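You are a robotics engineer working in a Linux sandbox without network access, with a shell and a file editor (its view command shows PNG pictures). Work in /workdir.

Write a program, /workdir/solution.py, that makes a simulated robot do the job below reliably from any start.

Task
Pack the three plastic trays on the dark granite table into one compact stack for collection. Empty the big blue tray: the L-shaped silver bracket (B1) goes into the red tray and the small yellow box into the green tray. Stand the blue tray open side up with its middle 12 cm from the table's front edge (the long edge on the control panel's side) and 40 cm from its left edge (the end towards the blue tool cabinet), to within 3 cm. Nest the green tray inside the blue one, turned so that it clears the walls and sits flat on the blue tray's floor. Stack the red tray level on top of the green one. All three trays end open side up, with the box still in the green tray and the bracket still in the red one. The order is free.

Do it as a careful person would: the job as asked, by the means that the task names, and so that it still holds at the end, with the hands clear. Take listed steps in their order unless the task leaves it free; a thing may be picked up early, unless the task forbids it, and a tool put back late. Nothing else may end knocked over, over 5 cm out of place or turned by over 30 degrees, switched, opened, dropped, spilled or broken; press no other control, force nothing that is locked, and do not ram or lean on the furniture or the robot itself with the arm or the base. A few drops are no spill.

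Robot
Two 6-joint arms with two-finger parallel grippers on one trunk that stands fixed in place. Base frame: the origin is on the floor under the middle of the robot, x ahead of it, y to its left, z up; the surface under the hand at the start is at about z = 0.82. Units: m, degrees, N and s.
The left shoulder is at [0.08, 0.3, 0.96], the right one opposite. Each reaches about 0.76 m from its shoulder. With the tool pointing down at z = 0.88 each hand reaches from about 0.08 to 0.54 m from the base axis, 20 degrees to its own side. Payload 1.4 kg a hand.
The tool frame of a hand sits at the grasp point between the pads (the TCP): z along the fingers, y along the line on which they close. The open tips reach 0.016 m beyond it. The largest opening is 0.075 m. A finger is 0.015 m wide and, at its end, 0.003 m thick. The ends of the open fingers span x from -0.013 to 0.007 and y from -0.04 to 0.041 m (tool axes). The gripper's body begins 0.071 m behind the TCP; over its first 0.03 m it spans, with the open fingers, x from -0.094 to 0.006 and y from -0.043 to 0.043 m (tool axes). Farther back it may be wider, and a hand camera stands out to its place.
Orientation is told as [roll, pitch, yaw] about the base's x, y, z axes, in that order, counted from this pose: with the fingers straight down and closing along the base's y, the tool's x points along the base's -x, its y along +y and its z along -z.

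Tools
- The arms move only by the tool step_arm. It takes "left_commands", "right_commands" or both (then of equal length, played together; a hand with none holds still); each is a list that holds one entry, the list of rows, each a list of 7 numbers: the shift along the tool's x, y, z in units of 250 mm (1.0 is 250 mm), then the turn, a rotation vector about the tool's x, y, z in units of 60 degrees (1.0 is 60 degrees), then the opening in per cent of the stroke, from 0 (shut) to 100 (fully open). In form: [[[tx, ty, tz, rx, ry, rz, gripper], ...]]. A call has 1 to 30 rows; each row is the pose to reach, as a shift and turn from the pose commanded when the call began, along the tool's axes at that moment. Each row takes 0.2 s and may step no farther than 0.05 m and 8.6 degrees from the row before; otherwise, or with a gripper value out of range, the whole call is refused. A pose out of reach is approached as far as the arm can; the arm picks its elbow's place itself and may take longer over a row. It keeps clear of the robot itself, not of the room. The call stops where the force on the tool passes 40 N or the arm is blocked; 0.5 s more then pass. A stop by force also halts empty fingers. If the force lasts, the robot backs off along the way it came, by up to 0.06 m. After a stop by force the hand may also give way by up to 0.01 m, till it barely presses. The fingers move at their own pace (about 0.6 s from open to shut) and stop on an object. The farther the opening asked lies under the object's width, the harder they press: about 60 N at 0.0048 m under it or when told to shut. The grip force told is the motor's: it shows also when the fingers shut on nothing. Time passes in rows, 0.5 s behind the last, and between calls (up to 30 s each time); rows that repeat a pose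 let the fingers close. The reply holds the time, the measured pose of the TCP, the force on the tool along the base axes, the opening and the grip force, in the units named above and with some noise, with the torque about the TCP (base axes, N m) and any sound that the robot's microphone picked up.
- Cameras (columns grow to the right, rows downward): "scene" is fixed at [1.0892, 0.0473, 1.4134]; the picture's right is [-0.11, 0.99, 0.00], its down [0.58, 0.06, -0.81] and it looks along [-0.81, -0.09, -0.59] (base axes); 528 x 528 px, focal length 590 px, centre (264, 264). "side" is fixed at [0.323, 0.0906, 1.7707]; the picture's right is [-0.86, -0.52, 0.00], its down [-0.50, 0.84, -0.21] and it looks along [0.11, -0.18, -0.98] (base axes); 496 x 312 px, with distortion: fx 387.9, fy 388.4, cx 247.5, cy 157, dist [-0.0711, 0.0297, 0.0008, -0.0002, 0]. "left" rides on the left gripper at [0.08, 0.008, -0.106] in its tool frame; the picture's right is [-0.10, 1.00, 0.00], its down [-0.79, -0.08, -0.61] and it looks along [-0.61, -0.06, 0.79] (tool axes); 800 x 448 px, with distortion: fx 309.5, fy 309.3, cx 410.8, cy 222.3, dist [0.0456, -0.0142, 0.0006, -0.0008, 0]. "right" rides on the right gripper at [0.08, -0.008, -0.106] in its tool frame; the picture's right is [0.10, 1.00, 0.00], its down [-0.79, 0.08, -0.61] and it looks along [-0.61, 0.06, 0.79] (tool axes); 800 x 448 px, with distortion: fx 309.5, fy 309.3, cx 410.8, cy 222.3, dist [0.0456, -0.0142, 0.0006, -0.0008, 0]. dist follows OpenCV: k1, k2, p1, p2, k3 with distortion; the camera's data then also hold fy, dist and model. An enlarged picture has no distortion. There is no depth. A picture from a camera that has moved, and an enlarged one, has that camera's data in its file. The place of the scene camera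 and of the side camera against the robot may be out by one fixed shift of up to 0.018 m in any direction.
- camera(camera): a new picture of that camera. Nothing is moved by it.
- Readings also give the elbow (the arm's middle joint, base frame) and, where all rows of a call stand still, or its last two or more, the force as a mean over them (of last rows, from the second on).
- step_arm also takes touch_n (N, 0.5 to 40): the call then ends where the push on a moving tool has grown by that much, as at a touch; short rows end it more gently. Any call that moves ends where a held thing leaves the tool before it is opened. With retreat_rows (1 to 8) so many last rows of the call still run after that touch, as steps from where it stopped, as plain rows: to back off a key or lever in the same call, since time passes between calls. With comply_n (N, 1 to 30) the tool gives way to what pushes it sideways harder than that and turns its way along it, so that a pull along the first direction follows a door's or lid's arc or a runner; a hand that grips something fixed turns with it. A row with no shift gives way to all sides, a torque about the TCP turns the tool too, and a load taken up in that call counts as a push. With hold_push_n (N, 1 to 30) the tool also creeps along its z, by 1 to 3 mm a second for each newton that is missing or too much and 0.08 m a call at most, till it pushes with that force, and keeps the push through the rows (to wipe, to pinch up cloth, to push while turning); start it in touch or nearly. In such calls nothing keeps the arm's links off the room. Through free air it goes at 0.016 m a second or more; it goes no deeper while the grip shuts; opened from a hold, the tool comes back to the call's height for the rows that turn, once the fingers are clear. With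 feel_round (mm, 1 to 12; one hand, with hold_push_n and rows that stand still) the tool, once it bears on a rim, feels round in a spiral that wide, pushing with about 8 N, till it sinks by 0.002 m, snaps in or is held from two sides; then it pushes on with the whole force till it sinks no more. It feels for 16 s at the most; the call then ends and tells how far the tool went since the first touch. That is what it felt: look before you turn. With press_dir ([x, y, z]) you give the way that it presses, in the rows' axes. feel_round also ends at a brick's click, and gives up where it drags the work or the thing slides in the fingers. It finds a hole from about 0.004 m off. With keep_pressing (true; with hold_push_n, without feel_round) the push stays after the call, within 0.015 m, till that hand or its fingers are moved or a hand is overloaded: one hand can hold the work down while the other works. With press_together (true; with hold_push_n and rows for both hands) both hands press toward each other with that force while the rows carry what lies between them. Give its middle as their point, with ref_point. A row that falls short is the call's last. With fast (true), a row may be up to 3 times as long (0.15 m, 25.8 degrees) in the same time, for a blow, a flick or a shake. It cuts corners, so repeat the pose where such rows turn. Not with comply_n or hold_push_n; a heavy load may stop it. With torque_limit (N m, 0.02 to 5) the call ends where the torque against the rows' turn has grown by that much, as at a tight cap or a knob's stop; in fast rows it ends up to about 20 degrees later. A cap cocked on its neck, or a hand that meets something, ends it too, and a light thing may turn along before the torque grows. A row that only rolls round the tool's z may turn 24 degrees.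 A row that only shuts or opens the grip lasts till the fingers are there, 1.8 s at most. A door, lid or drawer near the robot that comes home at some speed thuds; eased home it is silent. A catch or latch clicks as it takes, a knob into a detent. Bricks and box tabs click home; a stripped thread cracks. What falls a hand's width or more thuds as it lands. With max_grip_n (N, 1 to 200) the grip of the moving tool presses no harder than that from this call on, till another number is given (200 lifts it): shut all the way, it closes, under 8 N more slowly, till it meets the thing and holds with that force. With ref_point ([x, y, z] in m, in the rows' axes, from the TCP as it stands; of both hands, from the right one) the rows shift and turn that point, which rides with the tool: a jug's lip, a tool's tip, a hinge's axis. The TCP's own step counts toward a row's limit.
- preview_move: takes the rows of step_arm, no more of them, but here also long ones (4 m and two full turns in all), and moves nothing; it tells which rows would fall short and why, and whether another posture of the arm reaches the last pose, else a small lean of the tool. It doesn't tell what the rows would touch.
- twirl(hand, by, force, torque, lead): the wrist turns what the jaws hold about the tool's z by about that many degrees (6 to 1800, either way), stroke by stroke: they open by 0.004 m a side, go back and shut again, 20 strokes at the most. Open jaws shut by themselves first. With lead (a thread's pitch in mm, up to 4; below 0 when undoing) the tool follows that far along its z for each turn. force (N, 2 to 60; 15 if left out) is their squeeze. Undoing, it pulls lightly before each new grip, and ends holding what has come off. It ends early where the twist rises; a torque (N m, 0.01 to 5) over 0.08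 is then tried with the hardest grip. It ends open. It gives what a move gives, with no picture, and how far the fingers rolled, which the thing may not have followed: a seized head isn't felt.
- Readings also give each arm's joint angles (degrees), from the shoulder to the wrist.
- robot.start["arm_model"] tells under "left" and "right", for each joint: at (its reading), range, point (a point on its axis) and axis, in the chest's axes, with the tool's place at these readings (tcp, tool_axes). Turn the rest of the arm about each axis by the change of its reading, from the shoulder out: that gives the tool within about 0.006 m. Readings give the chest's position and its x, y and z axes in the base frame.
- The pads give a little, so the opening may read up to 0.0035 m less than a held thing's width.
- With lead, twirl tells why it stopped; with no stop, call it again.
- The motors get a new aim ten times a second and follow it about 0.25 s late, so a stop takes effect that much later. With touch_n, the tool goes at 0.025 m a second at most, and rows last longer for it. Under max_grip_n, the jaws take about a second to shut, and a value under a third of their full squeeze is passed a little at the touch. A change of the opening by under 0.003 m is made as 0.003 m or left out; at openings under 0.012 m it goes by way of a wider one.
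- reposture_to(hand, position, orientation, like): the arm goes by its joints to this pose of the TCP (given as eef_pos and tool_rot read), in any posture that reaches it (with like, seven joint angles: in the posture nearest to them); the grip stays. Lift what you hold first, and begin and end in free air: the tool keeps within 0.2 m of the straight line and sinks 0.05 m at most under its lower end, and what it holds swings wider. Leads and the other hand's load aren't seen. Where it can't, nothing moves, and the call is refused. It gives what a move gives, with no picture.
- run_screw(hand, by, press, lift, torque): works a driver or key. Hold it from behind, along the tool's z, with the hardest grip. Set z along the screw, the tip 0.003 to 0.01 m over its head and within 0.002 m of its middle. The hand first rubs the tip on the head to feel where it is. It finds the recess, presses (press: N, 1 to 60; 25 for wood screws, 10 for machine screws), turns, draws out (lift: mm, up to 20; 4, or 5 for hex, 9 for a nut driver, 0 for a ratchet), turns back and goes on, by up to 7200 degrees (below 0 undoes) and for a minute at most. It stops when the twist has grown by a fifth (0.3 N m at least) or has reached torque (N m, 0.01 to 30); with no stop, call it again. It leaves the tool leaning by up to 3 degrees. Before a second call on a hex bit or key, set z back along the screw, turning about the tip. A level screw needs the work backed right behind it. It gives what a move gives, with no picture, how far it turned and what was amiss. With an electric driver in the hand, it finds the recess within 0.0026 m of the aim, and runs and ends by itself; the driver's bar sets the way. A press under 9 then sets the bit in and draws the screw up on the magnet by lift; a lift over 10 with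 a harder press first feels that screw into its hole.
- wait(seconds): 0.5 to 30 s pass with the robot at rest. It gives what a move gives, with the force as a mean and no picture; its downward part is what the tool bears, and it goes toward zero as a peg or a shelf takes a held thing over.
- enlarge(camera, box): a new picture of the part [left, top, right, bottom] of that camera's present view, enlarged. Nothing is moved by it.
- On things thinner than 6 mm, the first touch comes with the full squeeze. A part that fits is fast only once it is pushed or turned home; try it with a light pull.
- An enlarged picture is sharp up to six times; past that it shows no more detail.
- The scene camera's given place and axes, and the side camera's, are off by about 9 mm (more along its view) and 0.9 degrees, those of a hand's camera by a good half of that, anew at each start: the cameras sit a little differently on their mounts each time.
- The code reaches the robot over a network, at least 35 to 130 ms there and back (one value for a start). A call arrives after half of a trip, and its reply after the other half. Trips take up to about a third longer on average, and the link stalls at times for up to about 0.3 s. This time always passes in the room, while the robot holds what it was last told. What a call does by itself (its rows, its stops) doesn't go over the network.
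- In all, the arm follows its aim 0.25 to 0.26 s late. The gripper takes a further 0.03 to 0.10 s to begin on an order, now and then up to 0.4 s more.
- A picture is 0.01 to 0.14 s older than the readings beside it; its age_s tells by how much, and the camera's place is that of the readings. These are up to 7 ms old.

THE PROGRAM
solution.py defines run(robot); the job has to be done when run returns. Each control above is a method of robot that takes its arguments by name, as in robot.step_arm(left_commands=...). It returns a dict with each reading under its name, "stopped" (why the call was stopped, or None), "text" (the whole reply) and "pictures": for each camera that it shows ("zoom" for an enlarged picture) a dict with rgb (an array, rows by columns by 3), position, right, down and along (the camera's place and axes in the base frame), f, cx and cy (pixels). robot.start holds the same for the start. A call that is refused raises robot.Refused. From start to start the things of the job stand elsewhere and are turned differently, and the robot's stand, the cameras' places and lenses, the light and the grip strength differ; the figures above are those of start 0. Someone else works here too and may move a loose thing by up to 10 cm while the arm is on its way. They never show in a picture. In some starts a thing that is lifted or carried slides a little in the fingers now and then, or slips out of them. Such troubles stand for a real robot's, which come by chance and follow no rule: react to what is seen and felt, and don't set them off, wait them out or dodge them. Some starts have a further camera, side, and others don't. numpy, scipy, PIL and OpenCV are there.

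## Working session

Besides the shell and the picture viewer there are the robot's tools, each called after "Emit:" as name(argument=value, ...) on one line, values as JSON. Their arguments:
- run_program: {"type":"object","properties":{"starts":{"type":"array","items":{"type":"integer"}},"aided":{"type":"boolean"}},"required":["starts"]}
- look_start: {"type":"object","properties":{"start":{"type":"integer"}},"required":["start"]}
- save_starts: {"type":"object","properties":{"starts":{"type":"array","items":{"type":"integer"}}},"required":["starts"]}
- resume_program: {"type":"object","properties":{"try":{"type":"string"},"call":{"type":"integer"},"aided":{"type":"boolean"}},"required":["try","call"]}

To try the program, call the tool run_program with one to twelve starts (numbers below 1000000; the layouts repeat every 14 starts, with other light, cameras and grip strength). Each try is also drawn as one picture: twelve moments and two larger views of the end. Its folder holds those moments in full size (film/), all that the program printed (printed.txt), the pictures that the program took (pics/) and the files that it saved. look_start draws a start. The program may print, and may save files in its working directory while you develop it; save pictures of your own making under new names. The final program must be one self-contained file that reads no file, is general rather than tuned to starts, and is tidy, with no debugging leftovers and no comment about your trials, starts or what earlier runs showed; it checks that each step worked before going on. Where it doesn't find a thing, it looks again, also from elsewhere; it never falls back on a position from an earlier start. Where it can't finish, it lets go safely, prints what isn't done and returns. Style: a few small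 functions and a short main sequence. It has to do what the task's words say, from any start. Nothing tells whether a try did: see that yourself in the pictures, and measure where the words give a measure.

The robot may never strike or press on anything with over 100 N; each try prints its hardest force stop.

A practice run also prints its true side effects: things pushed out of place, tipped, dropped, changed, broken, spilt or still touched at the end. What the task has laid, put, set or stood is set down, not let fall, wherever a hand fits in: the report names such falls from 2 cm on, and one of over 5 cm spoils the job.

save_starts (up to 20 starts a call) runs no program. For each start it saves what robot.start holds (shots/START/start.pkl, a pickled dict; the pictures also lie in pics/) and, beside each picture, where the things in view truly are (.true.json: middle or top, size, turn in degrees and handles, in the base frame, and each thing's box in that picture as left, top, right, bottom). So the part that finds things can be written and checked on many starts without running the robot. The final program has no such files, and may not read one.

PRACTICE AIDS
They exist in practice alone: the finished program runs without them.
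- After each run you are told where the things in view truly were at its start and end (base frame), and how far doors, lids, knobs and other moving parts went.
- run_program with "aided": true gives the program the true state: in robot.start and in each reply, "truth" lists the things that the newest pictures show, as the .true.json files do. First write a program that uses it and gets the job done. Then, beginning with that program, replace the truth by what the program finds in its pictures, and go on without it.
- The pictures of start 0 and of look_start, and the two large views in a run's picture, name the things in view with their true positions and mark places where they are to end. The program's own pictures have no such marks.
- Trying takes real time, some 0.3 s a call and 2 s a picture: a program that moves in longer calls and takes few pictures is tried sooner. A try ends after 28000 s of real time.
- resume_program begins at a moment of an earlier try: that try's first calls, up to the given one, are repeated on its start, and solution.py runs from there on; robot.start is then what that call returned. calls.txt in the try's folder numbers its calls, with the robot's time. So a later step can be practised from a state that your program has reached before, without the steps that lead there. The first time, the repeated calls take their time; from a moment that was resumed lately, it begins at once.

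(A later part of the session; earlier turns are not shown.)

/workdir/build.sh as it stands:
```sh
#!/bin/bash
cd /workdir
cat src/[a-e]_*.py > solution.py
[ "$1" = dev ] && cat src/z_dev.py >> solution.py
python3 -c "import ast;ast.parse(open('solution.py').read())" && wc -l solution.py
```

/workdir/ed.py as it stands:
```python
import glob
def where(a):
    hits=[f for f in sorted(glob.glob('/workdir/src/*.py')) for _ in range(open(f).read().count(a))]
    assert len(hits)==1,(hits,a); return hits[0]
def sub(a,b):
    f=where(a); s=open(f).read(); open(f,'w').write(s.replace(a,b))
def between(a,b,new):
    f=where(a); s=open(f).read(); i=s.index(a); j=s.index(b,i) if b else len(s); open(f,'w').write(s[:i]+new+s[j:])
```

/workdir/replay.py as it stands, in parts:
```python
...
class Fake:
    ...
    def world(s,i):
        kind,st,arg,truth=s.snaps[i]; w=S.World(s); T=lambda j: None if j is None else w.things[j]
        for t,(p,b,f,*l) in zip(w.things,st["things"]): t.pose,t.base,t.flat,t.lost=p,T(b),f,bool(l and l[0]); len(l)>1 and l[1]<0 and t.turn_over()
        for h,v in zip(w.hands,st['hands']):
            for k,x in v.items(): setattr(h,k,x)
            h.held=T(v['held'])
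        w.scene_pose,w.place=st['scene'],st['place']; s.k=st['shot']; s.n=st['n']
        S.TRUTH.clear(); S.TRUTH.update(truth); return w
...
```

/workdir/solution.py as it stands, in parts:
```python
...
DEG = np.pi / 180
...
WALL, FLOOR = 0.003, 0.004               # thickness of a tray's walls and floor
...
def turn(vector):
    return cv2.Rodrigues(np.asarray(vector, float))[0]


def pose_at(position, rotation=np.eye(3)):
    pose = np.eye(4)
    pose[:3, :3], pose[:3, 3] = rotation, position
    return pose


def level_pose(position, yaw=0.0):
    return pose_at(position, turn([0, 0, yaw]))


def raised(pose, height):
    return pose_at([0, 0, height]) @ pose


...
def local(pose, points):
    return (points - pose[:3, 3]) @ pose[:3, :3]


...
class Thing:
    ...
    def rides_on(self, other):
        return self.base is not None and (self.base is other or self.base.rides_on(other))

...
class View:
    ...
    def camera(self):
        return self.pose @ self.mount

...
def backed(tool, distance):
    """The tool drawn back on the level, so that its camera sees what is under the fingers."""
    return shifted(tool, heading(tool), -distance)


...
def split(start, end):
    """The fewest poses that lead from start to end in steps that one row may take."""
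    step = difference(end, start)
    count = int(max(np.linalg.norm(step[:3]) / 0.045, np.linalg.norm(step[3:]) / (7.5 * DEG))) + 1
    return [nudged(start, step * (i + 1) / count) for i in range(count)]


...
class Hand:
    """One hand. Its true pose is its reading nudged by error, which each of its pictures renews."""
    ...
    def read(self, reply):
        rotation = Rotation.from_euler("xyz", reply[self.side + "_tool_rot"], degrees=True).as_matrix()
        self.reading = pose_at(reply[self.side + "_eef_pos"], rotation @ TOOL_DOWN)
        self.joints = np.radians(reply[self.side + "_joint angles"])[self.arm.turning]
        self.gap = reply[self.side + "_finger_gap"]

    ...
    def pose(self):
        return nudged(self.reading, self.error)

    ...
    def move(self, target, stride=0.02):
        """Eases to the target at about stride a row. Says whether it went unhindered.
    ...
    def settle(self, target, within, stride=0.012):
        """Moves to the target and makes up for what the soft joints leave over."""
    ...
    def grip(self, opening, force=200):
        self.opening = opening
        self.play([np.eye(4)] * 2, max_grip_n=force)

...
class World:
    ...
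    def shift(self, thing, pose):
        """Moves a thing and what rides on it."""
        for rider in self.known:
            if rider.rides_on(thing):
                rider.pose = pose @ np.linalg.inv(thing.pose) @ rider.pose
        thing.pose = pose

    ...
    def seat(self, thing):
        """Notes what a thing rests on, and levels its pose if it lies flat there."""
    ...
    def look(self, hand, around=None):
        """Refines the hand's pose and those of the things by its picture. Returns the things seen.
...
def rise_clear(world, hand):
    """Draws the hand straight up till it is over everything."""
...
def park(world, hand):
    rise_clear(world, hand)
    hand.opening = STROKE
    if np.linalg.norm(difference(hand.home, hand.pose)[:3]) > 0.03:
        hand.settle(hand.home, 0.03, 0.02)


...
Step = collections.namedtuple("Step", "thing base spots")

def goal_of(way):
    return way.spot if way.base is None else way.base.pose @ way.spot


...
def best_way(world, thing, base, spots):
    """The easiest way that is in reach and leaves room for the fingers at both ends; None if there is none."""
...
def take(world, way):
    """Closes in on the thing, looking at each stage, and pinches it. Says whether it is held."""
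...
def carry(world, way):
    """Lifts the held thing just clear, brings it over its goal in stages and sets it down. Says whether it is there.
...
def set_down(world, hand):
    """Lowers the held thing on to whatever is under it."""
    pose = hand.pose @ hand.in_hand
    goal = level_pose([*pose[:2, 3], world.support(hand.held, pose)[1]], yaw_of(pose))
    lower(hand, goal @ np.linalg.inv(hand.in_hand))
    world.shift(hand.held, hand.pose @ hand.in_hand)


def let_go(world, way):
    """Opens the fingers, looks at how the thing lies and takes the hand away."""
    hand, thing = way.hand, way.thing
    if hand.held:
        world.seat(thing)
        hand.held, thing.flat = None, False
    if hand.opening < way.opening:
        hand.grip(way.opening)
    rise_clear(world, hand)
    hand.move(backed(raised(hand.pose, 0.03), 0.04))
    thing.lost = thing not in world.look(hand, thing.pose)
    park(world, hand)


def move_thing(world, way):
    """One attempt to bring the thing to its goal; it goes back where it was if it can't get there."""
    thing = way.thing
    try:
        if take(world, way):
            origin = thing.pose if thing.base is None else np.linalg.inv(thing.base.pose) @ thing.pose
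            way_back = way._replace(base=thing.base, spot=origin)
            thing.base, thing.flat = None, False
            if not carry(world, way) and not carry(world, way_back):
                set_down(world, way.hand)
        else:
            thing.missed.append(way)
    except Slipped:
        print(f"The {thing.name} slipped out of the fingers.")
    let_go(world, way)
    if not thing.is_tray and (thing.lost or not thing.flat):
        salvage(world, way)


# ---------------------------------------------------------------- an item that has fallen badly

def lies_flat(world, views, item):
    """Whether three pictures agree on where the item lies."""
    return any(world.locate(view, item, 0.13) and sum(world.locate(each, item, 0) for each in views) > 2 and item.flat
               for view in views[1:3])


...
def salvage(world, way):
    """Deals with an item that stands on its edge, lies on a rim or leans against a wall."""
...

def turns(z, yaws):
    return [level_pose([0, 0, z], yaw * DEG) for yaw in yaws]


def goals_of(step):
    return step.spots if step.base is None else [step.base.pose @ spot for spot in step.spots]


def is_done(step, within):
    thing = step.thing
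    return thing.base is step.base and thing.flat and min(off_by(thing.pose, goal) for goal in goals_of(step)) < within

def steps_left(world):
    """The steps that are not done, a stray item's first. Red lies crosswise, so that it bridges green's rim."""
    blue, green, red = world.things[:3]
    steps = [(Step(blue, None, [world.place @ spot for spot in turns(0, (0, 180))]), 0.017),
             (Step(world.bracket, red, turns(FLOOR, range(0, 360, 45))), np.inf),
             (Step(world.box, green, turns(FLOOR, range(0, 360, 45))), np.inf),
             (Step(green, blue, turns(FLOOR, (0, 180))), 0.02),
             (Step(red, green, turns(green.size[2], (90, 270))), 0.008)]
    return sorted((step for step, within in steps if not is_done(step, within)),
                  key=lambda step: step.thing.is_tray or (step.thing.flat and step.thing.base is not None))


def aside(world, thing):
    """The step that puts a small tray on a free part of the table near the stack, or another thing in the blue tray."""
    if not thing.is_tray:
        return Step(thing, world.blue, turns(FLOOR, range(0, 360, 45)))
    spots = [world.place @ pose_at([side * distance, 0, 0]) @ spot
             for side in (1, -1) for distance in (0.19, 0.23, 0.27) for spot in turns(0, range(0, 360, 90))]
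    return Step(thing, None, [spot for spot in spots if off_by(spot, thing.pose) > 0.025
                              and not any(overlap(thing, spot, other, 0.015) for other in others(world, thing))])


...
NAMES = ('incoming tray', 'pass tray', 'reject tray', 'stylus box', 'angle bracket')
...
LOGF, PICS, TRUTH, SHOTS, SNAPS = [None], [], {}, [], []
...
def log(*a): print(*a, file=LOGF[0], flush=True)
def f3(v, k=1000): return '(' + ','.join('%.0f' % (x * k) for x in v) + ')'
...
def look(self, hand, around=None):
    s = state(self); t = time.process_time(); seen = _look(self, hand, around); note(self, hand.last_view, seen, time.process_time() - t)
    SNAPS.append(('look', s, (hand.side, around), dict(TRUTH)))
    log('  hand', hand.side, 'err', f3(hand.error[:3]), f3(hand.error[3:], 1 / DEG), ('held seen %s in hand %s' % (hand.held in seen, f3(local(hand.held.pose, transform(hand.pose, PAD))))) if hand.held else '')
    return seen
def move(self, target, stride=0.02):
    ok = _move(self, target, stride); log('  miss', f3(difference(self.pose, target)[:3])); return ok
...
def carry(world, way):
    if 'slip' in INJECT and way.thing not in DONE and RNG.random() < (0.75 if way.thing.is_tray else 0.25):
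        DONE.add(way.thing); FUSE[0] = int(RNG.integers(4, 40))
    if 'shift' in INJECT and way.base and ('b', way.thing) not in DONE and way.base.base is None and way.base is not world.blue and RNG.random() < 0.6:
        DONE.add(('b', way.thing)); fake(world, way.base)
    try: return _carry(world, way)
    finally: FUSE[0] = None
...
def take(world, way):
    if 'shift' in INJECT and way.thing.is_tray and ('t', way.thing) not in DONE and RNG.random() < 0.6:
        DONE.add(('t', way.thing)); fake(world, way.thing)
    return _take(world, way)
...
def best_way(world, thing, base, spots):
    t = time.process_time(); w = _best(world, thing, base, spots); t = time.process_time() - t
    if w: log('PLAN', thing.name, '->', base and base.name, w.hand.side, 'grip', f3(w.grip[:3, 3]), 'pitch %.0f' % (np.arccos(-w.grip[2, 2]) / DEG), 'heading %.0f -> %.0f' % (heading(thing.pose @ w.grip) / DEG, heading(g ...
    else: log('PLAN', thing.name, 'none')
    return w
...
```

```bash
cd /workdir && cp cand_037.py solution.py; grep -E "^SEE|^PLAN" runs/039_start12088/dev.txt | sed -E 's/ \| red.*\| yel/ | yel/; s/\| bra.*//' | cut -c1-220; cat t41.py | head -30; cat replay.py; python3 - <<'E'
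import glob,pickle,numpy as np
N=('incoming tray', 'pass tray', 'reject tray', 'stylus box', 'angle bracket')
# how often is the box seen by the hand at the let-go of green, and by the scene afterwards?
import re
for d in sorted(glob.glob('runs/0[23]*_start*/dev.txt')):
    L=open(d).read().split('\n')
    for i,l in enumerate(L):
        if l.startswith('PLAN red tray -> green'):
            s=[x for x in L[:i] if x.startswith('SEE')][-3:]
            print(d[5:-8], ['*' if 'yel*' in x else '-' for x in s], end='; ')
            break
E
```

```text
SEE v004_0.jpg 0.9s blu* (462,-46,0) -90 t0 e(2,2,0)0 T0 | gre* (462,-45,4) -90 t0 e(2,1,0)0 T0 | yel* (437,-21,8) -136 t0 e(-24,-20,-22)-43 T90 
SEE v005_1.jpg 0.9s blu* (462,-46,0) -90 t0 e(2,2,0)0 T0 | gre* (463,-45,4) -90 t0 e(3,1,0)0 T0 | yel* (438,-21,8) -137 t0 e(-23,-20,-22)-44 T90 
SEE v006_2.jpg 0.9s blu* (462,-45,0) -90 t0 e(2,3,0)0 T0 | gre* (463,-44,4) -90 t0 e(3,2,0)0 T0 | yel* (438,-21,8) -136 t0 e(-23,-20,-22)-43 T90 
SEE v008_3.jpg 0.3s blu* (462,-45,0) -90 t0 e(2,3,0)0 T0 | gre* (463,-45,4) -90 t0 e(3,1,0)0 T0 | yel (439,-21,8) -137 t0 e(-22,-20,-22)-44 T90 
SEE v010_4.jpg 0.5s blu* (462,-46,0) -90 t0 e(2,2,0)0 T0 | gre* (463,-45,4) -90 t0 e(3,1,0)0 T0 | yel* (438,-21,8) -137 t0 e(-23,-20,-22)-44 T90 
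SEE v011_5.jpg 0.1s blu* (462,-45,0) -90 t0 e(2,3,0)0 T0 | gre* (463,-44,4) -90 t0 e(3,2,0)0 T0 | yel* (438,-21,8) -136 t0 e(-23,-20,-22)-43 T90 
PLAN red tray -> green tray left grip (61,-21,32) pitch 15 heading 35 -> -90 cost 12.4 0.1s
SEE v013_6.jpg 0.2s blu* (462,-46,0) -90 t0 e(2,2,0)0 T0 | gre* (463,-44,4) -90 t0 e(3,2,0)0 T0 | yel (439,-20,8) -136 t0 e(-22,-19,-22)-43 T90 
SEE v015_7.jpg 0.2s blu (462,-46,0) -90 t0 e(2,2,0)0 T0 | gre (463,-44,4) -90 t0 e(3,2,0)0 T0 | yel (439,-20,8) -136 t0 e(-22,-19,-22)-43 T90 
SEE v017_8.jpg 0.2s blu (462,-46,0) -90 t0 e(2,2,0)0 T0 | gre (463,-44,4) -90 t0 e(3,2,0)0 T0 | yel (439,-20,8) -136 t0 e(-22,-19,-22)-43 T90 
SEE v020_9.jpg 0.1s blu (462,-46,0) -90 t0 e(2,2,0)0 T0 | gre (463,-44,4) -90 t0 e(3,2,0)0 T0 | yel (439,-20,8) -136 t0 e(-22,-19,-22)-43 T90 
SEE v022_10.jpg 0.2s blu* (462,-45,0) -89 t0 e(2,3,0)1 T0 | gre* (463,-44,4) -90 t0 e(3,2,0)-0 T0 | yel (439,-21,8) -137 t0 e(-20,-15,-22)-21 T90 
import pickle,json,glob,numpy as np,sys,time
from multiprocessing import Pool
from replay import S
NAMES=('incoming tray','pass tray','reject tray','stylus box','angle bracket')
class R: pass
def desc(way): return way and '%s %s p%.0f h%.0f c%.1f'%(way.thing.name[:3],way.hand.side[0],np.arccos(-way.grip[2,2])/S.DEG,S.heading(way.thing.pose@way.grip)/S.DEG,way.cost)
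def one(n):
    r=R(); r.start=pickle.load(open(f'shots/{n}/start.pkl','rb'))
    T={}
    for f in glob.glob(f'shots/{n}/pics/*.true.json'):
        j=json.load(open(f)); j=j if isinstance(j,list) else j.get('things',j)
        for t in j: T[t['name']]=t
    w=S.World(r)
    for th,nm in zip(w.things,NAMES):
        t=T[nm]; th.pose=S.level_pose([*t['centre'][:2],.82 if th.is_tray else .824],np.radians(t['yaw'])); th.flat=True; th.lost=False
        if th is w.bracket: th.pose=th.pose@S.pose_at([-.007,-.006,0])
        if not th.is_tray: th.base=w.blue
    w.place=S.level_pose([*(np.array(T['granite table']['centre'][:2])+[-.49,.43]),.82],np.pi/2); out=[]
    for phase in range(2):
        for i in range(9):
            st=S.steps_left(w)
            if not st: break
            t=time.process_time()
            try: way=S.plan(w,st[0])
            except S.Unfinished as e: out.append(str(e)); break
            out.append(desc(way)+' %.1fs'%(time.process_time()-t)); w.shift(way.thing,S.goal_of(way)); way.thing.base=way.base
        w.place=S.nudged(w.place,np.r_[.03,.05,0,0,0,.2]); out.append('//')
    return '%d '%n+' | '.join(out)
with Pool(8) as p: print('\n'.join(p.map(one,range(14))))
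import pickle,glob,cv2,numpy as np,os,sys,importlib.util
def load_code():
    src=''.join(open(f).read() for f in sorted(glob.glob('/workdir/src/[a-e]_*.py')))
    dev=open('/workdir/src/z_dev.py').read(); src+=dev[:dev.index('class Spy')]
    m=type(sys)('S'); exec(compile(src,'S','exec'),m.__dict__); return m
S=load_code()
rgb=lambda f: cv2.imread(f)[:,:,::-1].copy()
class Fake:
    def __init__(s,d):
        s.d=d; s.start,s.shots,s.snaps=pickle.load(open(d+'/snaps.pkl','rb'))
        for c,p in s.start['pictures'].items(): p['rgb']=rgb(f'{d}/pics/000_{c}.png')
        s.files=[f for f in sorted(glob.glob(d+'/pics/*.png'),key=lambda f:int(os.path.basename(f).split('_')[0])) if not os.path.basename(f).startswith('000')]
        assert len(s.files)==len(s.shots),(len(s.files),len(s.shots)); s.k=0; s.n=0
    def pic(s,k): c,p=s.shots[k]; return dict(p,rgb=rgb(s.files[k]))
    def camera(s,**k):
        s.k+=1; c=s.shots[s.k-1][0]; p=s.pic(s.k-1); return {'pictures':{c:p,'zoom':p,'scene':p}}
    enlarge=camera
    def world(s,i):
        kind,st,arg,truth=s.snaps[i]; w=S.World(s); T=lambda j: None if j is None else w.things[j]
        for t,(p,b,f,*l) in zip(w.things,st["things"]): t.pose,t.base,t.flat,t.lost=p,T(b),f,bool(l and l[0]); len(l)>1 and l[1]<0 and t.turn_over()
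        for h,v in zip(w.hands,st['hands']):
            for k,x in v.items(): setattr(h,k,x)
            h.held=T(v['held'])
        w.scene_pose,w.place=st['scene'],st['place']; s.k=st['shot']; s.n=st['n']
        S.TRUTH.clear(); S.TRUTH.update(truth); return w
    def find(s,n):
        for i,(kind,st,arg,_) in enumerate(s.snaps):
            if st['n']+(0 if kind=='scan' else 1 if arg[1] is None else 2)==n: return i
    def play(s,i):
        kind,st,arg,truth=s.snaps[i]; w=s.world(i)
        if kind=='scan':
            s.k-=1; v=w.scene_view() if s.shots[s.k][0] in('scene','zoom') else None
            return w,v,w.scan(v),None
        h=w.hands[arg[0]=='right']; seen=w.look(h,arg[1]); return w,h.last_view,seen,h
def runs(*ns): return [d for n in ns for d in sorted(glob.glob(f'/workdir/runs/{n}_*')) if os.path.exists(d+'/snaps.pkl')]
021_start0 ['*', '*', '*']; 021_start3 ['*', '*', '*']; 021_start4 ['*', '*', '*']; 021_start8 ['*', '*', '*']; 021_start9 ['*', '*', '*']; 023_start1 ['*', '*', '*']; 023_start9 ['*', '*', '*']; 024_start1 ['*', '*', '*']; 024_start5 ['*', '*', '*']; 024_start6 ['*', '*', '*']; 024_start9 ['*', '*', '*']; 025_start1 ['*', '*', '*']; 025_start11 ['*', '*', '*']; 025_start4 ['*', '*', '*']; 027_start10 ['*', '*', '*']; 027_start13 ['*', '*', '*']; 027_start3 ['*', '*', '*']; 027_start7 ['*', '*', '*']; 027_start8 ['*', '*', '*']; 029_start53 ['*', '*', '*']; 032_start53 ['*', '*', '*']; 033_start0 ['*', '*', '*']; 033_start11 ['*', '*', '*']; 033_start2 ['*', '*', '*']; 033_start8 ['*', '*', '*']; 034_start12 ['*', '*', '*']; 034_start2 ['*', '*', '*']; 034_start4 ['*', '*', '*']; 034_start7 ['*', '*', '*']; 035_start12 ['*', '*', '*']; 035_start7 ['*', '*', '*']; 035_start9 ['*', '*', '*']; 036_start11 ['*', '*', '*']; 036_start23 ['*',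 '*', '*']; 036_start3 ['*', '*', '*']; 036_start9 ['*', '*', '*']; 039_start12088 ['-', '*', '*']; 
```

```bash
cd /workdir && python3 - <<'E'
from ed import *
between('def let_go(world, way):','# ---------------------------------------------------------------- an item that has fallen badly','''def let_go(world, way):
    """Opens the fingers, looks at how the thing lies and takes the hand away. Returns the things seen."""
    hand, thing = way.hand, way.thing
    if hand.held:
        world.seat(thing)
        hand.held, thing.flat = None, False
    if hand.opening < way.opening:
        hand.grip(way.opening)
    rise_clear(world, hand)
    hand.move(backed(raised(hand.pose, 0.03), 0.04))
    seen = world.look(hand, thing.pose)
    thing.lost = thing not in seen
    park(world, hand)
    return seen


def bring(world, way):
    """Brings the held thing to its goal; it goes back where it was if it can't get there."""
    thing = way.thing
    origin = thing.pose if thing.base is None else np.linalg.inv(thing.base.pose) @ thing.pose
    way_back = way._replace(base=thing.base, spot=origin)
    thing.base, thing.flat = None, False
    try:
        if not carry(world, way) and not carry(world, way_back):
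            set_down(world, way.hand)
    except Slipped:
        print(f"The {thing.name} slipped out of the fingers.")


def move_thing(world, way):
    """One attempt to move the thing. A jolt of its tray can stand the light box on end, so that is looked at too."""
    thing, box = way.thing, world.box
    taken = take(world, way)
    if taken:
        bring(world, way)
    else:
        thing.missed.append(way)
    seen = let_go(world, way)
    if not thing.is_tray and (thing.lost or not thing.flat):
        salvage(world, way)
    elif taken and box.rides_on(thing) and box not in seen:
        box_way = best_way(world, *into(box, box.base))
        if box_way:
            salvage(world, box_way)


''')
sub('''def turns(z, yaws):
    return [level_pose([0, 0, z], yaw * DEG) for yaw in yaws]


''','')
sub('''def goal_of(way):
''','''def turns(z, yaws):
    return [level_pose([0, 0, z], yaw * DEG) for yaw in yaws]


def into(item, tray):
    """The step that lays the item in the middle of the tray, turned any way."""
    return Step(item, tray, turns(FLOOR, range(0, 360, 45)))


def goal_of(way):
''')
sub('''             (Step(world.bracket, red, turns(FLOOR, range(0, 360, 45))), np.inf),
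             (Step(world.box, green, turns(FLOOR, range(0, 360, 45))), np.inf),
''','''             (into(world.bracket, red), np.inf),
             (into(world.box, green), np.inf),
''')
sub("        return Step(thing, world.blue, turns(FLOOR, range(0, 360, 45)))\n","        return into(thing, world.blue)\n")
E
grep -n "Slipped" src/*.py
python3 - <<'E'
import glob
from collections import Counter
c=Counter()
for d in sorted(glob.glob('/workdir/runs/0[23]*_start*/dev.txt')):
    L=open(d).read().split('\n')
    for i,l in enumerate(L):
        if l.startswith('PLAN bracket') and any(x.startswith('PLAN blue') for x in L[:i]):
            s=[x for x in L[:i] if x.startswith('SEE')][-3:]
            c[''.join('*' if 'yel*' in x else '-' for x in s)]+=1
            break
print(c)
E
cat > x_end.py <<'E'

_survey = survey
def survey(world):
    _survey(world)
    world.box.pose = raised(world.green.pose, FLOOR)
    way = best_way(world, *into(world.box, world.box.base)); log('INJECT standing box', bool(way))
    salvage(world, way)
E
./build.sh dev && cat x_end.py >> solution.py
```

```text
src/a_geometry.py:48:class Slipped(Exception):
src/e_job.py:127:        raise Slipped
src/e_job.py:204:    except Slipped:
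Counter({'***': 54})
1521 solution.py
```

Emit:
resume_program(try="038_start12088", call=110, aided=true)

```text
start 12088: the program ran to its end; ended at 327 s after 80 calls; force stops 0; side effects: none; picture: runs/040_start12088/film.png
truly, at the start (base frame, m): angle bracket middle [0.632, -0.025, 0.831], turned -90.0 degrees; reject tray middle [0.499, 0.166, 0.837], turned 124.0 degrees; stylus box middle [0.629, -0.115, 0.832], turned 0.0 degrees; pass tray middle [0.518, -0.331, 0.837], turned 20.0 degrees; incoming tray middle [0.599, -0.053, 0.834], turned -90.0 degrees; granite table middle [0.95, -0.48, 0.755], turned -90.0 degrees; speed dial middle [0.64, -0.278, 0.852], turned to 75.0 degrees (shut 0.0, open 150.0); program dial middle [0.64, -0.344, 0.852], turned to 0.0 degrees (shut 0.0, open 150.0); minus y key middle [0.646, -0.428, 0.847], slid to -0.0 (shut 0.0, open 0.003); minus x key middle [0.676, -0.398, 0.847], slid to -0.0 (shut 0.0, open 0.003); dome light switch middle [0.706, -0.305, 0.846], turned to -11.0 degrees (shut -11.0, open 11.0); ring light switch middle [0.706, -0.27, 0.846], turned to 11.0 degrees (shut -11.0, open 11.0); back light switch middle [0.706, -0.34, 0.846], turned to -11.0 degrees (shut -11.0, open 11.0); plus x key middle [0.676, -0.458, 0.847], slid to -0.0 (shut 0.0, open 0.003); down key middle [0.654, -0.504, 0.847], slid to -0.0 (shut 0.0, open 0.003); plus y key middle [0.706, -0.428, 0.847], slid to -0.0 (shut 0.0, open 0.003)
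truly, at the end (base frame, m): angle bracket middle [0.493, -0.046, 0.886], turned -136.0 degrees; reject tray middle [0.462, -0.05, 0.876], turned 0.0 degrees; stylus box middle [0.444, -0.061, 0.836], turned 121.0 degrees; pass tray middle [0.461, -0.046, 0.841], turned 90.0 degrees; incoming tray middle [0.46, -0.048, 0.834], turned -90.0 degrees; granite table middle [0.95, -0.48, 0.755], turned -90.0 degrees; program dial middle [0.64, -0.344, 0.852], turned to 0.0 degrees (shut 0.0, open 150.0); minus y key middle [0.646, -0.428, 0.847], slid to -0.0 (shut 0.0, open 0.003); speed dial middle [0.64, -0.278, 0.852], turned to 75.0 degrees (shut 0.0, open 150.0); minus x key middle [0.676, -0.398, 0.847], slid to -0.0 (shut 0.0, open 0.003); down key middle [0.654, -0.504, 0.847], slid to -0.0 (shut 0.0, open 0.003); plus x key middle [0.676, -0.458, 0.847], slid to -0.0 (shut 0.0, open 0.003); park key middle [0.654, -0.55, 0.847], slid to -0.0 (shut 0.0, open 0.003); back light switch middle [0.706, -0.34, 0.846], turned to -11.0 degrees (shut -11.0, open 11.0); plus y key middle [0.706, -0.428, 0.847], slid to -0.0 (shut 0.0, open 0.003); dome light switch middle [0.706, -0.305, 0.846], turned to -11.0 degrees (shut -11.0, open 11.0)
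truly, parts that move: speed dial turns from 0 (shut) to 150 (open) degrees: 75 at the start, 75 to 75 on the way, 75 at the end; program dial turns from 0 (shut) to 150 (open) degrees: 0 at the start, 0 to 0 on the way, 0 at the end; minus y key slides from 0 (shut) to 3 (open) mm: -0 at the start, -0 to -0 on the way, -0 at the end; minus x key slides from 0 (shut) to 3 (open) mm: -0 at the start, -0 to -0 on the way, -0 at the end; dome light switch turns from -11 (shut) to 11 (open) degrees: -11 at the start, -11 to -11 on the way, -11 at the end; ring light switch turns from -11 (shut) to 11 (open) degrees: 11 at the start, 11 to 11 on the way, 11 at the end; back light switch turns from -11 (shut) to 11 (open) degrees: -11 at the start, -11 to -11 on the way, -11 at the end; plus x key slides from 0 (shut) to 3 (open) mm: -0 at the start, -0 to -0 on the way, -0 at the end
The trays are stacked, with the box in the green one and the bracket in the red one.
```

```bash
cd /workdir && cp cand_037.py solution.py; python3 show.py 040_start12088 10 80 red bra 2>/dev/null | cut -c1-200 | tail -48; cat show.py
```

```text
 #26R 49 g0(452,-48,953) F (-4,-5,-2) 15.2 miss (-2,1,1)
 #27R 55 g0(453,-47,903) F (-0,-0,1) 15.2 miss (1,1,2)
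 #28R 7 g0(452,-49,893) F (-2,-3,0) 15.2 miss (-0,-1,-3)
 #29R 2 g0(452,-47,892) F (1,0,2) 15.2 miss (0,1,1)
 #30R 7 g0(453,-49,887) F (-2,-3,1) 15.2 miss (1,-1,1)
 #31R 7 g0(450,-48,881) F (0,0,1) 15.2 miss (-2,-1,-0)
 #32R 6 g0(452,-50,879) F (-4,-3,1) 15.2 miss (0,-2,3)
 #33R 9 g0(452,-47,879) F (0,-1,4) 15.2 miss (-0,1,7)
 #34R 0 g42(453,-46,870) F (-1,-2,1) 31.1
 #35R 42 g42(454,-45,897) F (7,5,-1) 31.1 miss (1,0,-3)
 #36R 366 g100(355,-372,1030) F (-2,-0,-1) 74.7 miss (0,-0,-2)
SEE 37 red* (501,168,0) -55 t0 e(2,2,0)1 T0
 #38R 281 g100(443,-118,961) F (-6,-2,-2) 74.7 miss (0,-3,-0)
SEE 39 red* (500,168,0) -56 t0 e(1,2,0)0 T0 H (6,1,-3) (-1,-2,3)
 #40R 57 g100(398,-82,963) F (5,3,2) 74.7 miss (1,1,0)
SEE 41 red* (500,168,0) -56 t0 e(1,2,0)0 T0 H (2,1,-2) (-2,-2,3)
 #42R 52 g100(392,-31,963) F (-5,-5,-3) 74.7 miss (0,0,1)
SEE 43 red* (500,168,0) -56 t0 e(1,2,0)0 T0 H (2,1,-3) (-1,-2,3)
 #44R 350 g100(359,-372,1029) F (-3,2,-3) 74.7 miss (1,-1,-5)
SEE 46 red* (501,168,0) -55 t0 e(2,2,0)1 T0
SEE 47 red* (501,168,0) -56 t0 e(2,2,0)0 T0
PLAN red tray -> green tray left grip (61,-21,32) pitch 15 heading 34 -> -90 cost 12.4 0.1s
 #48L 337 g36(486,78,925) F (-6,4,-2) 27.0 miss (2,-1,-1)
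SEE 49 red* (501,168,0) -56 t0 e(2,2,0)0 T0 H (2,6,-3) (3,0,-1)
 #50L 57 g36(518,100,888) F (-5,2,-1) 27.0 miss (1,-0,3)
SEE 51 red* (501,168,0) -56 t0 e(2,2,0)0 T0 H (1,4,-4) (3,1,-1)
 #52L 26 g36(517,102,852) F (6,-4,1) 27.0 miss (1,0,-3)
SEE 53 red* (501,168,0) -56 t0 e(2,2,0)0 T0 H (1,3,-4) (2,1,-1)
 #54L 0 g0(517,102,852) F (0,-1,0) 2.2
 #55L 50 g0(517,103,908) F (-7,3,-3) 2.2 miss (-0,1,-1)
SEE 56 red*! (500,167,47) -56 t1 e(1,0,-0)0 T0 H (1,3,-4) (2,1,-1) True (61,-16,32)
 #57L 10 g0(518,103,915) F (-4,2,-2) 2.2 miss (2,-1,-3)
SEE 58 red*! (501,166,54) -56 t1 e(1,-0,1)0 T0 H (1,2,-3) (2,1,-1) True (61,-16,32)
 #59L 125 g0(432,13,916) F (2,-1,-2) 2.2 miss (-4,-2,-0)
SEE 60 red*! (481,66,55) -117 t0 e(1,3,1)0 T1 H (4,8,-4) (3,0,-1) True (60,-16,32)
 #61L 56 g0(398,-29,917) F (-4,3,-3) 2.2 miss (-1,3,-2)
SEE 63 red*! (464,-43,50) 180 t3 e(2,1,-3)1 T3 H (6,7,-7) (3,-1,-1) True (60,-17,34)
 #64L 7 g0(397,-29,922) F (-3,3,-2) 2.2 miss (-0,1,-2)
SEE 66 red*! (464,-42,56) 180 t3 e(2,2,-2)1 T3 H (6,7,-7) (3,-1,-1) True (61,-17,34)
 #67L 17 g0(398,-32,903) F (6,-6,2) 2.2 miss (2,-2,5)
SEE 69 red*! (463,-49,38) -180 t1 e(2,1,-2)0 T1 H (4,5,-8) (3,-1,-2) True (60,-17,34)
 #70L 0 g36(402,-34,904) F (4,-5,1) 27.4
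 #71L 29 g36(402,-34,944) F (-5,4,-1) 27.4 miss (0,0,4)
 #72L 56 g36(402,7,973) F (3,-4,2) 27.4 miss (0,0,-2)
SEE 74 red* (464,-48,39) -180 t0 e(2,2,0)0 T0 H (4,4,-9) (2,-1,-1)
 #75L 366 g100(355,368,1036) F (-2,-1,-1) 75.1 miss (-1,2,-2)
SEE 76 red* (465,-48,39) -180 t0 e(3,2,0)0 T0
SEE 77 red* (465,-47,39) -180 t0 e(3,3,0)0 T0
import sys,re
d,a,b=sys.argv[1],int(sys.argv[2]),int(sys.argv[3]); keys=sys.argv[4].split(',') if len(sys.argv)>4 else ['blu','gre','red','yel','bra']
n=0; out=[]
for l in open(f'runs/{d}/dev.txt'):
    l=l.rstrip()
    m=re.match(r'\s+#(\d+)|SEE v(\d+)',l)
    if m: n=int(m.group(1) or m.group(2))
    if not a<=n<=b: continue
    if l.startswith('SEE'):
        parts=l.split(' ',3)[3].split(' | '); out.append('SEE %d '%n+' | '.join(p for p in parts if p[:3] in keys))
    elif l.startswith('  hand') and out: out[-1]+=' H'+l.split('err')[1].replace('held seen ','').replace(' in hand','')
    elif l.startswith('  miss') and out: out[-1]+=l[1:]
    elif l.startswith('   #'):
        l=re.sub(r' (left|right) rows (\d+) len',lambda m:m.group(1)[0].upper(),l.strip()); l=re.sub(r' rot \([^)]*\)','',l); l=re.sub(r' t \d+ ?','',l); l=re.sub(r"\['stops so far.*",'',l); out.append(' '+l.replace(' -> ','').replace(' gap ',' ')[:230])
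    else: out.append(l)
print('\n'.join(out))
```

View /workdir/runs/040_start12088/film.png

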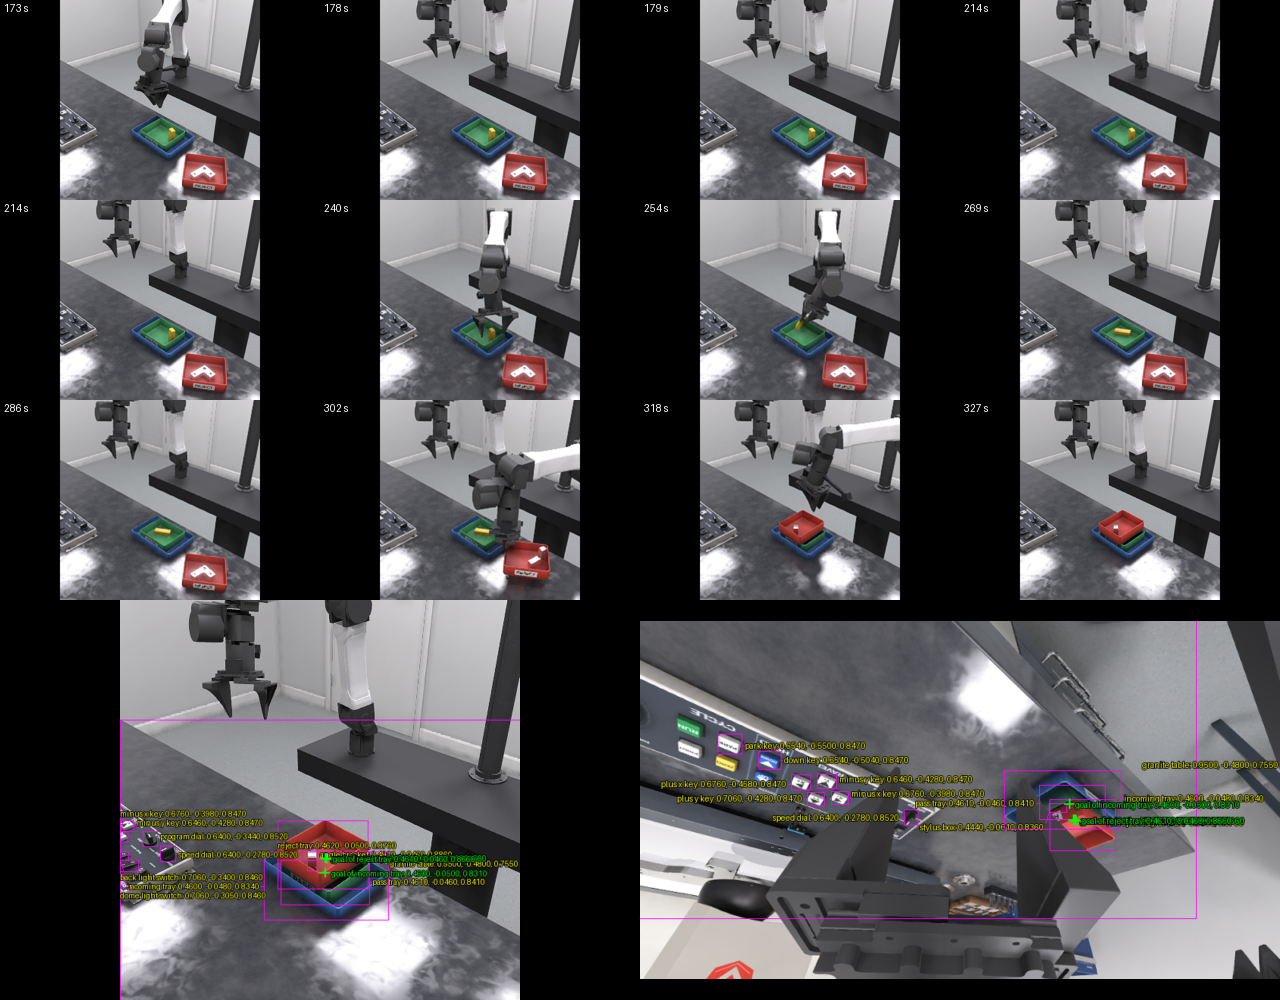

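```bash
cd /workdir && cat > x_grip.py <<'E'

BUDGET = 900
METHODS = ['now', 'weak', 'steps']
def relpos(a, b):
    y = np.radians(TRUTH[a]['yaw']); d = np.array(TRUTH[b]['centre']) - TRUTH[a]['centre']
    return np.array([1000*(d[0]*np.cos(y)+d[1]*np.sin(y)), 1000*(-d[0]*np.sin(y)+d[1]*np.cos(y)), 1000*d[2], TRUTH[b]['yaw']-TRUTH[a]['yaw']])
def shut(hand, m):
    if m == 'weak': _grip(hand, 0, 6); _grip(hand, 0, 200)
    elif m == 'steps':
        for o in (0.012, 0.008, 0.0045, 0): _grip(hand, o, 200)
    elif m == 'mid': _grip(hand, 0, 25); _grip(hand, 0, 200)
    else: _grip(hand, 0, 200)
_grip = Hand.grip
CUR = {}
def grip(self, opening, force=200):
    if opening == 0 and CUR:
        CUR['before'] = relpos(*CUR['names']); shut(self, CUR['m'])
    else: _grip(self, opening, force)
Hand.grip = grip
def pack(world):
    for tray, names in ((world.red, (NAMES[2], NAMES[4])), (world.green, (NAMES[1], NAMES[3]))):
        base = best_way(world, tray, None, [tray.pose])
        for lean in (0, 3, -3):
            for m in METHODS:
                sign = np.sign(local(base.grip, np.zeros(3))[1])
                way = base._replace(grip=base.grip @ pose_at(0, turn([sign * lean * DEG, 0, 0])))
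                CUR.update(m=m, names=names); h = way.hand
                ok = take(world, way); r = world.robot.camera(camera='scene')
                x = relpos(*names) - CUR['before']
                log('GRIP', tray.name, m, 'lean', lean, ok, 'gap %.1f F %.0f' % (1000 * h.gap, r.get(h.side + '_gripper_force', -1)), 'tilt', TRUTH[names[0]].get('tilt', 0), 'z %.0f' % (1000 * TRUTH[names[0]]['centre'][2]), 'item moved', x.round(0))
                h.held = None; h.grip(way.opening); h.move(raised(h.pose, 0.05)); world.look(h)
        park(world, h)
E
./build.sh dev && cat x_grip.py >> solution.py
```

```text
1521 solution.py
```

Emit:
resume_program(try="038_start12088", call=80, aided=true)

```text
start 12088: the program ran to its end; ended at 421 s after 239 calls; force stops 0; side effects: none; picture: runs/041_start12088/film.png
truly, at the start (base frame, m): angle bracket middle [0.632, -0.025, 0.831], turned -90.0 degrees; reject tray middle [0.499, 0.166, 0.837], turned 124.0 degrees; stylus box middle [0.629, -0.115, 0.832], turned 0.0 degrees; pass tray middle [0.518, -0.331, 0.837], turned 20.0 degrees; incoming tray middle [0.599, -0.053, 0.834], turned -90.0 degrees; granite table middle [0.95, -0.48, 0.755], turned -90.0 degrees; speed dial middle [0.64, -0.278, 0.852], turned to 75.0 degrees (shut 0.0, open 150.0); program dial middle [0.64, -0.344, 0.852], turned to 0.0 degrees (shut 0.0, open 150.0); minus y key middle [0.646, -0.428, 0.847], slid to -0.0 (shut 0.0, open 0.003); minus x key middle [0.676, -0.398, 0.847], slid to -0.0 (shut 0.0, open 0.003); dome light switch middle [0.706, -0.305, 0.846], turned to -11.0 degrees (shut -11.0, open 11.0); ring light switch middle [0.706, -0.27, 0.846], turned to 11.0 degrees (shut -11.0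, open 11.0); back light switch middle [0.706, -0.34, 0.846], turned to -11.0 degrees (shut -11.0, open 11.0); plus x key middle [0.676, -0.458, 0.847], slid to -0.0 (shut 0.0, open 0.003); down key middle [0.654, -0.504, 0.847], slid to -0.0 (shut 0.0, open 0.003); plus y key middle [0.706, -0.428, 0.847], slid to -0.0 (shut 0.0, open 0.003)
truly, at the end (base frame, m): angle bracket middle [0.507, 0.169, 0.831], turned -7.0 degrees; reject tray middle [0.498, 0.165, 0.837], turned 124.0 degrees; stylus box middle [0.509, -0.341, 0.832], turned -37.0 degrees; pass tray middle [0.517, -0.335, 0.837], turned 16.0 degrees; incoming tray middle [0.459, -0.048, 0.834], turned -90.0 degrees; granite table middle [0.95, -0.48, 0.755], turned -90.0 degrees; program dial middle [0.64, -0.344, 0.852], turned to 0.0 degrees (shut 0.0, open 150.0); minus y key middle [0.646, -0.428, 0.847], slid to -0.0 (shut 0.0, open 0.003); speed dial middle [0.64, -0.278, 0.852], turned to 75.0 degrees (shut 0.0, open 150.0); minus x key middle [0.676, -0.398, 0.847], slid to -0.0 (shut 0.0, open 0.003); down key middle [0.654, -0.504, 0.847], slid to -0.0 (shut 0.0, open 0.003); plus x key middle [0.676, -0.458, 0.847], slid to -0.0 (shut 0.0, open 0.003); park key middle [0.654, -0.55, 0.847], slid to -0.0 (shut 0.0, open 0.003); back light switch middle [0.706, -0.34, 0.846], turned to -11.0 degrees (shut -11.0, open 11.0); plus y key middle [0.706, -0.428, 0.847], slid to -0.0 (shut 0.0, open 0.003); dome light switch middle [0.706, -0.305, 0.846], turned to -11.0 degrees (shut -11.0, open 11.0)
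truly, parts that move: speed dial turns from 0 (shut) to 150 (open) degrees: 75 at the start, 75 to 75 on the way, 75 at the end; program dial turns from 0 (shut) to 150 (open) degrees: 0 at the start, 0 to 0 on the way, 0 at the end; minus y key slides from 0 (shut) to 3 (open) mm: -0 at the start, -0 to -0 on the way, -0 at the end; minus x key slides from 0 (shut) to 3 (open) mm: -0 at the start, -0 to -0 on the way, -0 at the end; dome light switch turns from -11 (shut) to 11 (open) degrees: -11 at the start, -11 to -11 on the way, -11 at the end; ring light switch turns from -11 (shut) to 11 (open) degrees: 11 at the start, 11 to 11 on the way, 11 at the end; back light switch turns from -11 (shut) to 11 (open) degrees: -11 at the start, -11 to -11 on the way, -11 at the end; plus x key slides from 0 (shut) to 3 (open) mm: -0 at the start, -0 to -0 on the way, -0 at the end
The trays are stacked, with the box in the green one and the bracket in the red one.
```

```bash
cd /workdir && cp cand_037.py solution.py; grep -E "^GRIP|Error|Trace" runs/041_start12088/dev.txt
```

```text
GRIP red tray now lean 0 True gap 2.2 F -1 tilt 0 z 837 item moved [0. 0. 0. 0.]
GRIP red tray weak lean 0 True gap 3.0 F -1 tilt 0 z 837 item moved [-1. -1.  0.  0.]
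GRIP red tray steps lean 0 True gap 2.2 F -1 tilt 0 z 837 item moved [1. 1. 0. 0.]
GRIP red tray now lean 3 True gap 2.6 F -1 tilt 0 z 838 item moved [-0. -1.  0.  1.]
GRIP red tray weak lean 3 True gap 2.2 F -1 tilt 1 z 838 item moved [1. 1. 0. 0.]
GRIP red tray steps lean 3 True gap 2.6 F -1 tilt 0 z 838 item moved [-1. -1.  0.  0.]
GRIP red tray now lean -3 True gap 2.2 F -1 tilt 3 z 840 item moved [ 2. -1.  1.  1.]
GRIP red tray weak lean -3 True gap 2.6 F -1 tilt 2 z 840 item moved [-0.  1.  0. -1.]
GRIP red tray steps lean -3 True gap 2.2 F -1 tilt 3 z 840 item moved [ 4. -1.  1.  4.]
GRIP green tray now lean 0 True gap 2.2 F -1 tilt 0 z 838 item moved [ 1. -1. -1.  0.]
GRIP green tray weak lean 0 True gap 2.6 F -1 tilt 0 z 838 item moved [-1. -1. -1.  0.]
GRIP green tray steps lean 0 True gap 2.2 F -1 tilt 0 z 837 item moved [0. 1. 0. 1.]
GRIP green tray now lean 3 True gap 2.6 F -1 tilt 0 z 838 item moved [ 0.  0. -1.  0.]
GRIP green tray weak lean 3 True gap 3.0 F -1 tilt 0 z 838 item moved [-1. -2. -1. -1.]
GRIP green tray steps lean 3 True gap 2.2 F -1 tilt 0 z 838 item moved [ 0.  1. -1.  0.]
GRIP green tray now lean -3 True gap 2.2 F -1 tilt 3 z 840 item moved [ 1. -1.  0.  0.]
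GRIP green tray weak lean -3 True gap 2.6 F -1 tilt 3 z 840 item moved [-1. -1.  0. -1.]
GRIP green tray steps lean -3 True gap 2.2 F -1 tilt 3 z 840 item moved [-6. -4.  0. -8.]
```

```bash
cd /workdir && python3 - <<'E'
s=open('x_grip.py').read()
s=s[:s.index('def pack(world):')]+'''def pack(world):
    for tray, names in ((world.red, (NAMES[2], NAMES[4])), (world.green, (NAMES[1], NAMES[3]))):
        base = best_way(world, tray, None, [tray.pose])
        for k in range(9):
            way = base; CUR.update(m='now', names=names); h = way.hand
            ok = take(world, way); world.robot.camera(camera='scene')
            x = relpos(*names) - CUR['before']; t0 = dict(TRUTH[names[0]]); p0 = h.pose
            if not ok: log('GRIP failed'); continue
            tray.flat = False
            h.settle(raised(h.pose, 0.05), 0.005); world.shift(tray, h.pose @ h.in_hand); world.look(h); world.robot.camera(camera='scene')
            y = relpos(*names) - CUR['before']
            log('GRIP', tray.name, k, 'gap %.1f' % (1000 * h.gap), 'tilt', TRUTH[names[0]].get('tilt', 0), 'dyaw', TRUTH[names[0]]['yaw'] - t0['yaw'], 'slide', f3(np.array(TRUTH[names[0]]['centre']) - t0['centre'] - (h.pose[:3, 3] - p0[:3, 3])), 'at grip', x.round(0), 'after lift', y.round(0))
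            set_down(world, h); world.seat(tray); h.held = None; h.grip(way.opening); h.move(raised(h.pose, 0.05)); world.look(h)
        park(world, h)
'''
open('x_lift.py','w').write(s)
E
./build.sh dev && cat x_lift.py >> solution.py
```

```text
1521 solution.py
```

Emit:
resume_program(try="038_start12088", call=80, aided=true)

```text
start 12088: the program ran to its end; ended at 500 s after 302 calls; force stops 0; side effects: none; picture: runs/042_start12088/film.png
truly, at the start (base frame, m): angle bracket middle [0.632, -0.025, 0.831], turned -90.0 degrees; reject tray middle [0.499, 0.166, 0.837], turned 124.0 degrees; stylus box middle [0.629, -0.115, 0.832], turned 0.0 degrees; pass tray middle [0.518, -0.331, 0.837], turned 20.0 degrees; incoming tray middle [0.599, -0.053, 0.834], turned -90.0 degrees; granite table middle [0.95, -0.48, 0.755], turned -90.0 degrees; speed dial middle [0.64, -0.278, 0.852], turned to 75.0 degrees (shut 0.0, open 150.0); program dial middle [0.64, -0.344, 0.852], turned to 0.0 degrees (shut 0.0, open 150.0); minus y key middle [0.646, -0.428, 0.847], slid to -0.0 (shut 0.0, open 0.003); minus x key middle [0.676, -0.398, 0.847], slid to -0.0 (shut 0.0, open 0.003); dome light switch middle [0.706, -0.305, 0.846], turned to -11.0 degrees (shut -11.0, open 11.0); ring light switch middle [0.706, -0.27, 0.846], turned to 11.0 degrees (shut -11.0, open 11.0); back light switch middle [0.706, -0.34, 0.846], turned to -11.0 degrees (shut -11.0, open 11.0); plus x key middle [0.676, -0.458, 0.847], slid to -0.0 (shut 0.0, open 0.003); down key middle [0.654, -0.504, 0.847], slid to -0.0 (shut 0.0, open 0.003); plus y key middle [0.706, -0.428, 0.847], slid to -0.0 (shut 0.0, open 0.003)
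truly, at the end (base frame, m): angle bracket middle [0.516, 0.156, 0.831], turned -8.0 degrees; reject tray middle [0.507, 0.153, 0.837], turned 126.0 degrees; stylus box middle [0.527, -0.352, 0.854], turned -83.0 degrees; pass tray middle [0.524, -0.314, 0.837], turned 15.0 degrees; incoming tray middle [0.459, -0.048, 0.834], turned -90.0 degrees; granite table middle [0.95, -0.48, 0.755], turned -90.0 degrees; program dial middle [0.64, -0.344, 0.852], turned to 0.0 degrees (shut 0.0, open 150.0); minus y key middle [0.646, -0.428, 0.847], slid to -0.0 (shut 0.0, open 0.003); speed dial middle [0.64, -0.278, 0.852], turned to 75.0 degrees (shut 0.0, open 150.0); minus x key middle [0.676, -0.398, 0.847], slid to -0.0 (shut 0.0, open 0.003); down key middle [0.654, -0.504, 0.847], slid to -0.0 (shut 0.0, open 0.003); plus x key middle [0.676, -0.458, 0.847], slid to -0.0 (shut 0.0, open 0.003); park key middle [0.654, -0.55, 0.847], slid to -0.0 (shut 0.0, open 0.003); back light switch middle [0.706, -0.34, 0.846], turned to -11.0 degrees (shut -11.0, open 11.0); plus y key middle [0.706, -0.428, 0.847], slid to -0.0 (shut 0.0, open 0.003); dome light switch middle [0.706, -0.305, 0.846], turned to -11.0 degrees (shut -11.0, open 11.0)
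truly, parts that move: speed dial turns from 0 (shut) to 150 (open) degrees: 75 at the start, 75 to 75 on the way, 75 at the end; program dial turns from 0 (shut) to 150 (open) degrees: 0 at the start, 0 to 0 on the way, 0 at the end; minus y key slides from 0 (shut) to 3 (open) mm: -0 at the start, -0 to -0 on the way, -0 at the end; minus x key slides from 0 (shut) to 3 (open) mm: -0 at the start, -0 to -0 on the way, -0 at the end; dome light switch turns from -11 (shut) to 11 (open) degrees: -11 at the start, -11 to -11 on the way, -11 at the end; ring light switch turns from -11 (shut) to 11 (open) degrees: 11 at the start, 11 to 11 on the way, 11 at the end; back light switch turns from -11 (shut) to 11 (open) degrees: -11 at the start, -11 to -11 on the way, -11 at the end; plus x key slides from 0 (shut) to 3 (open) mm: -0 at the start, -0 to -0 on the way, -0 at the end
The trays are stacked, with the box in the green one and the bracket in the red one.
```

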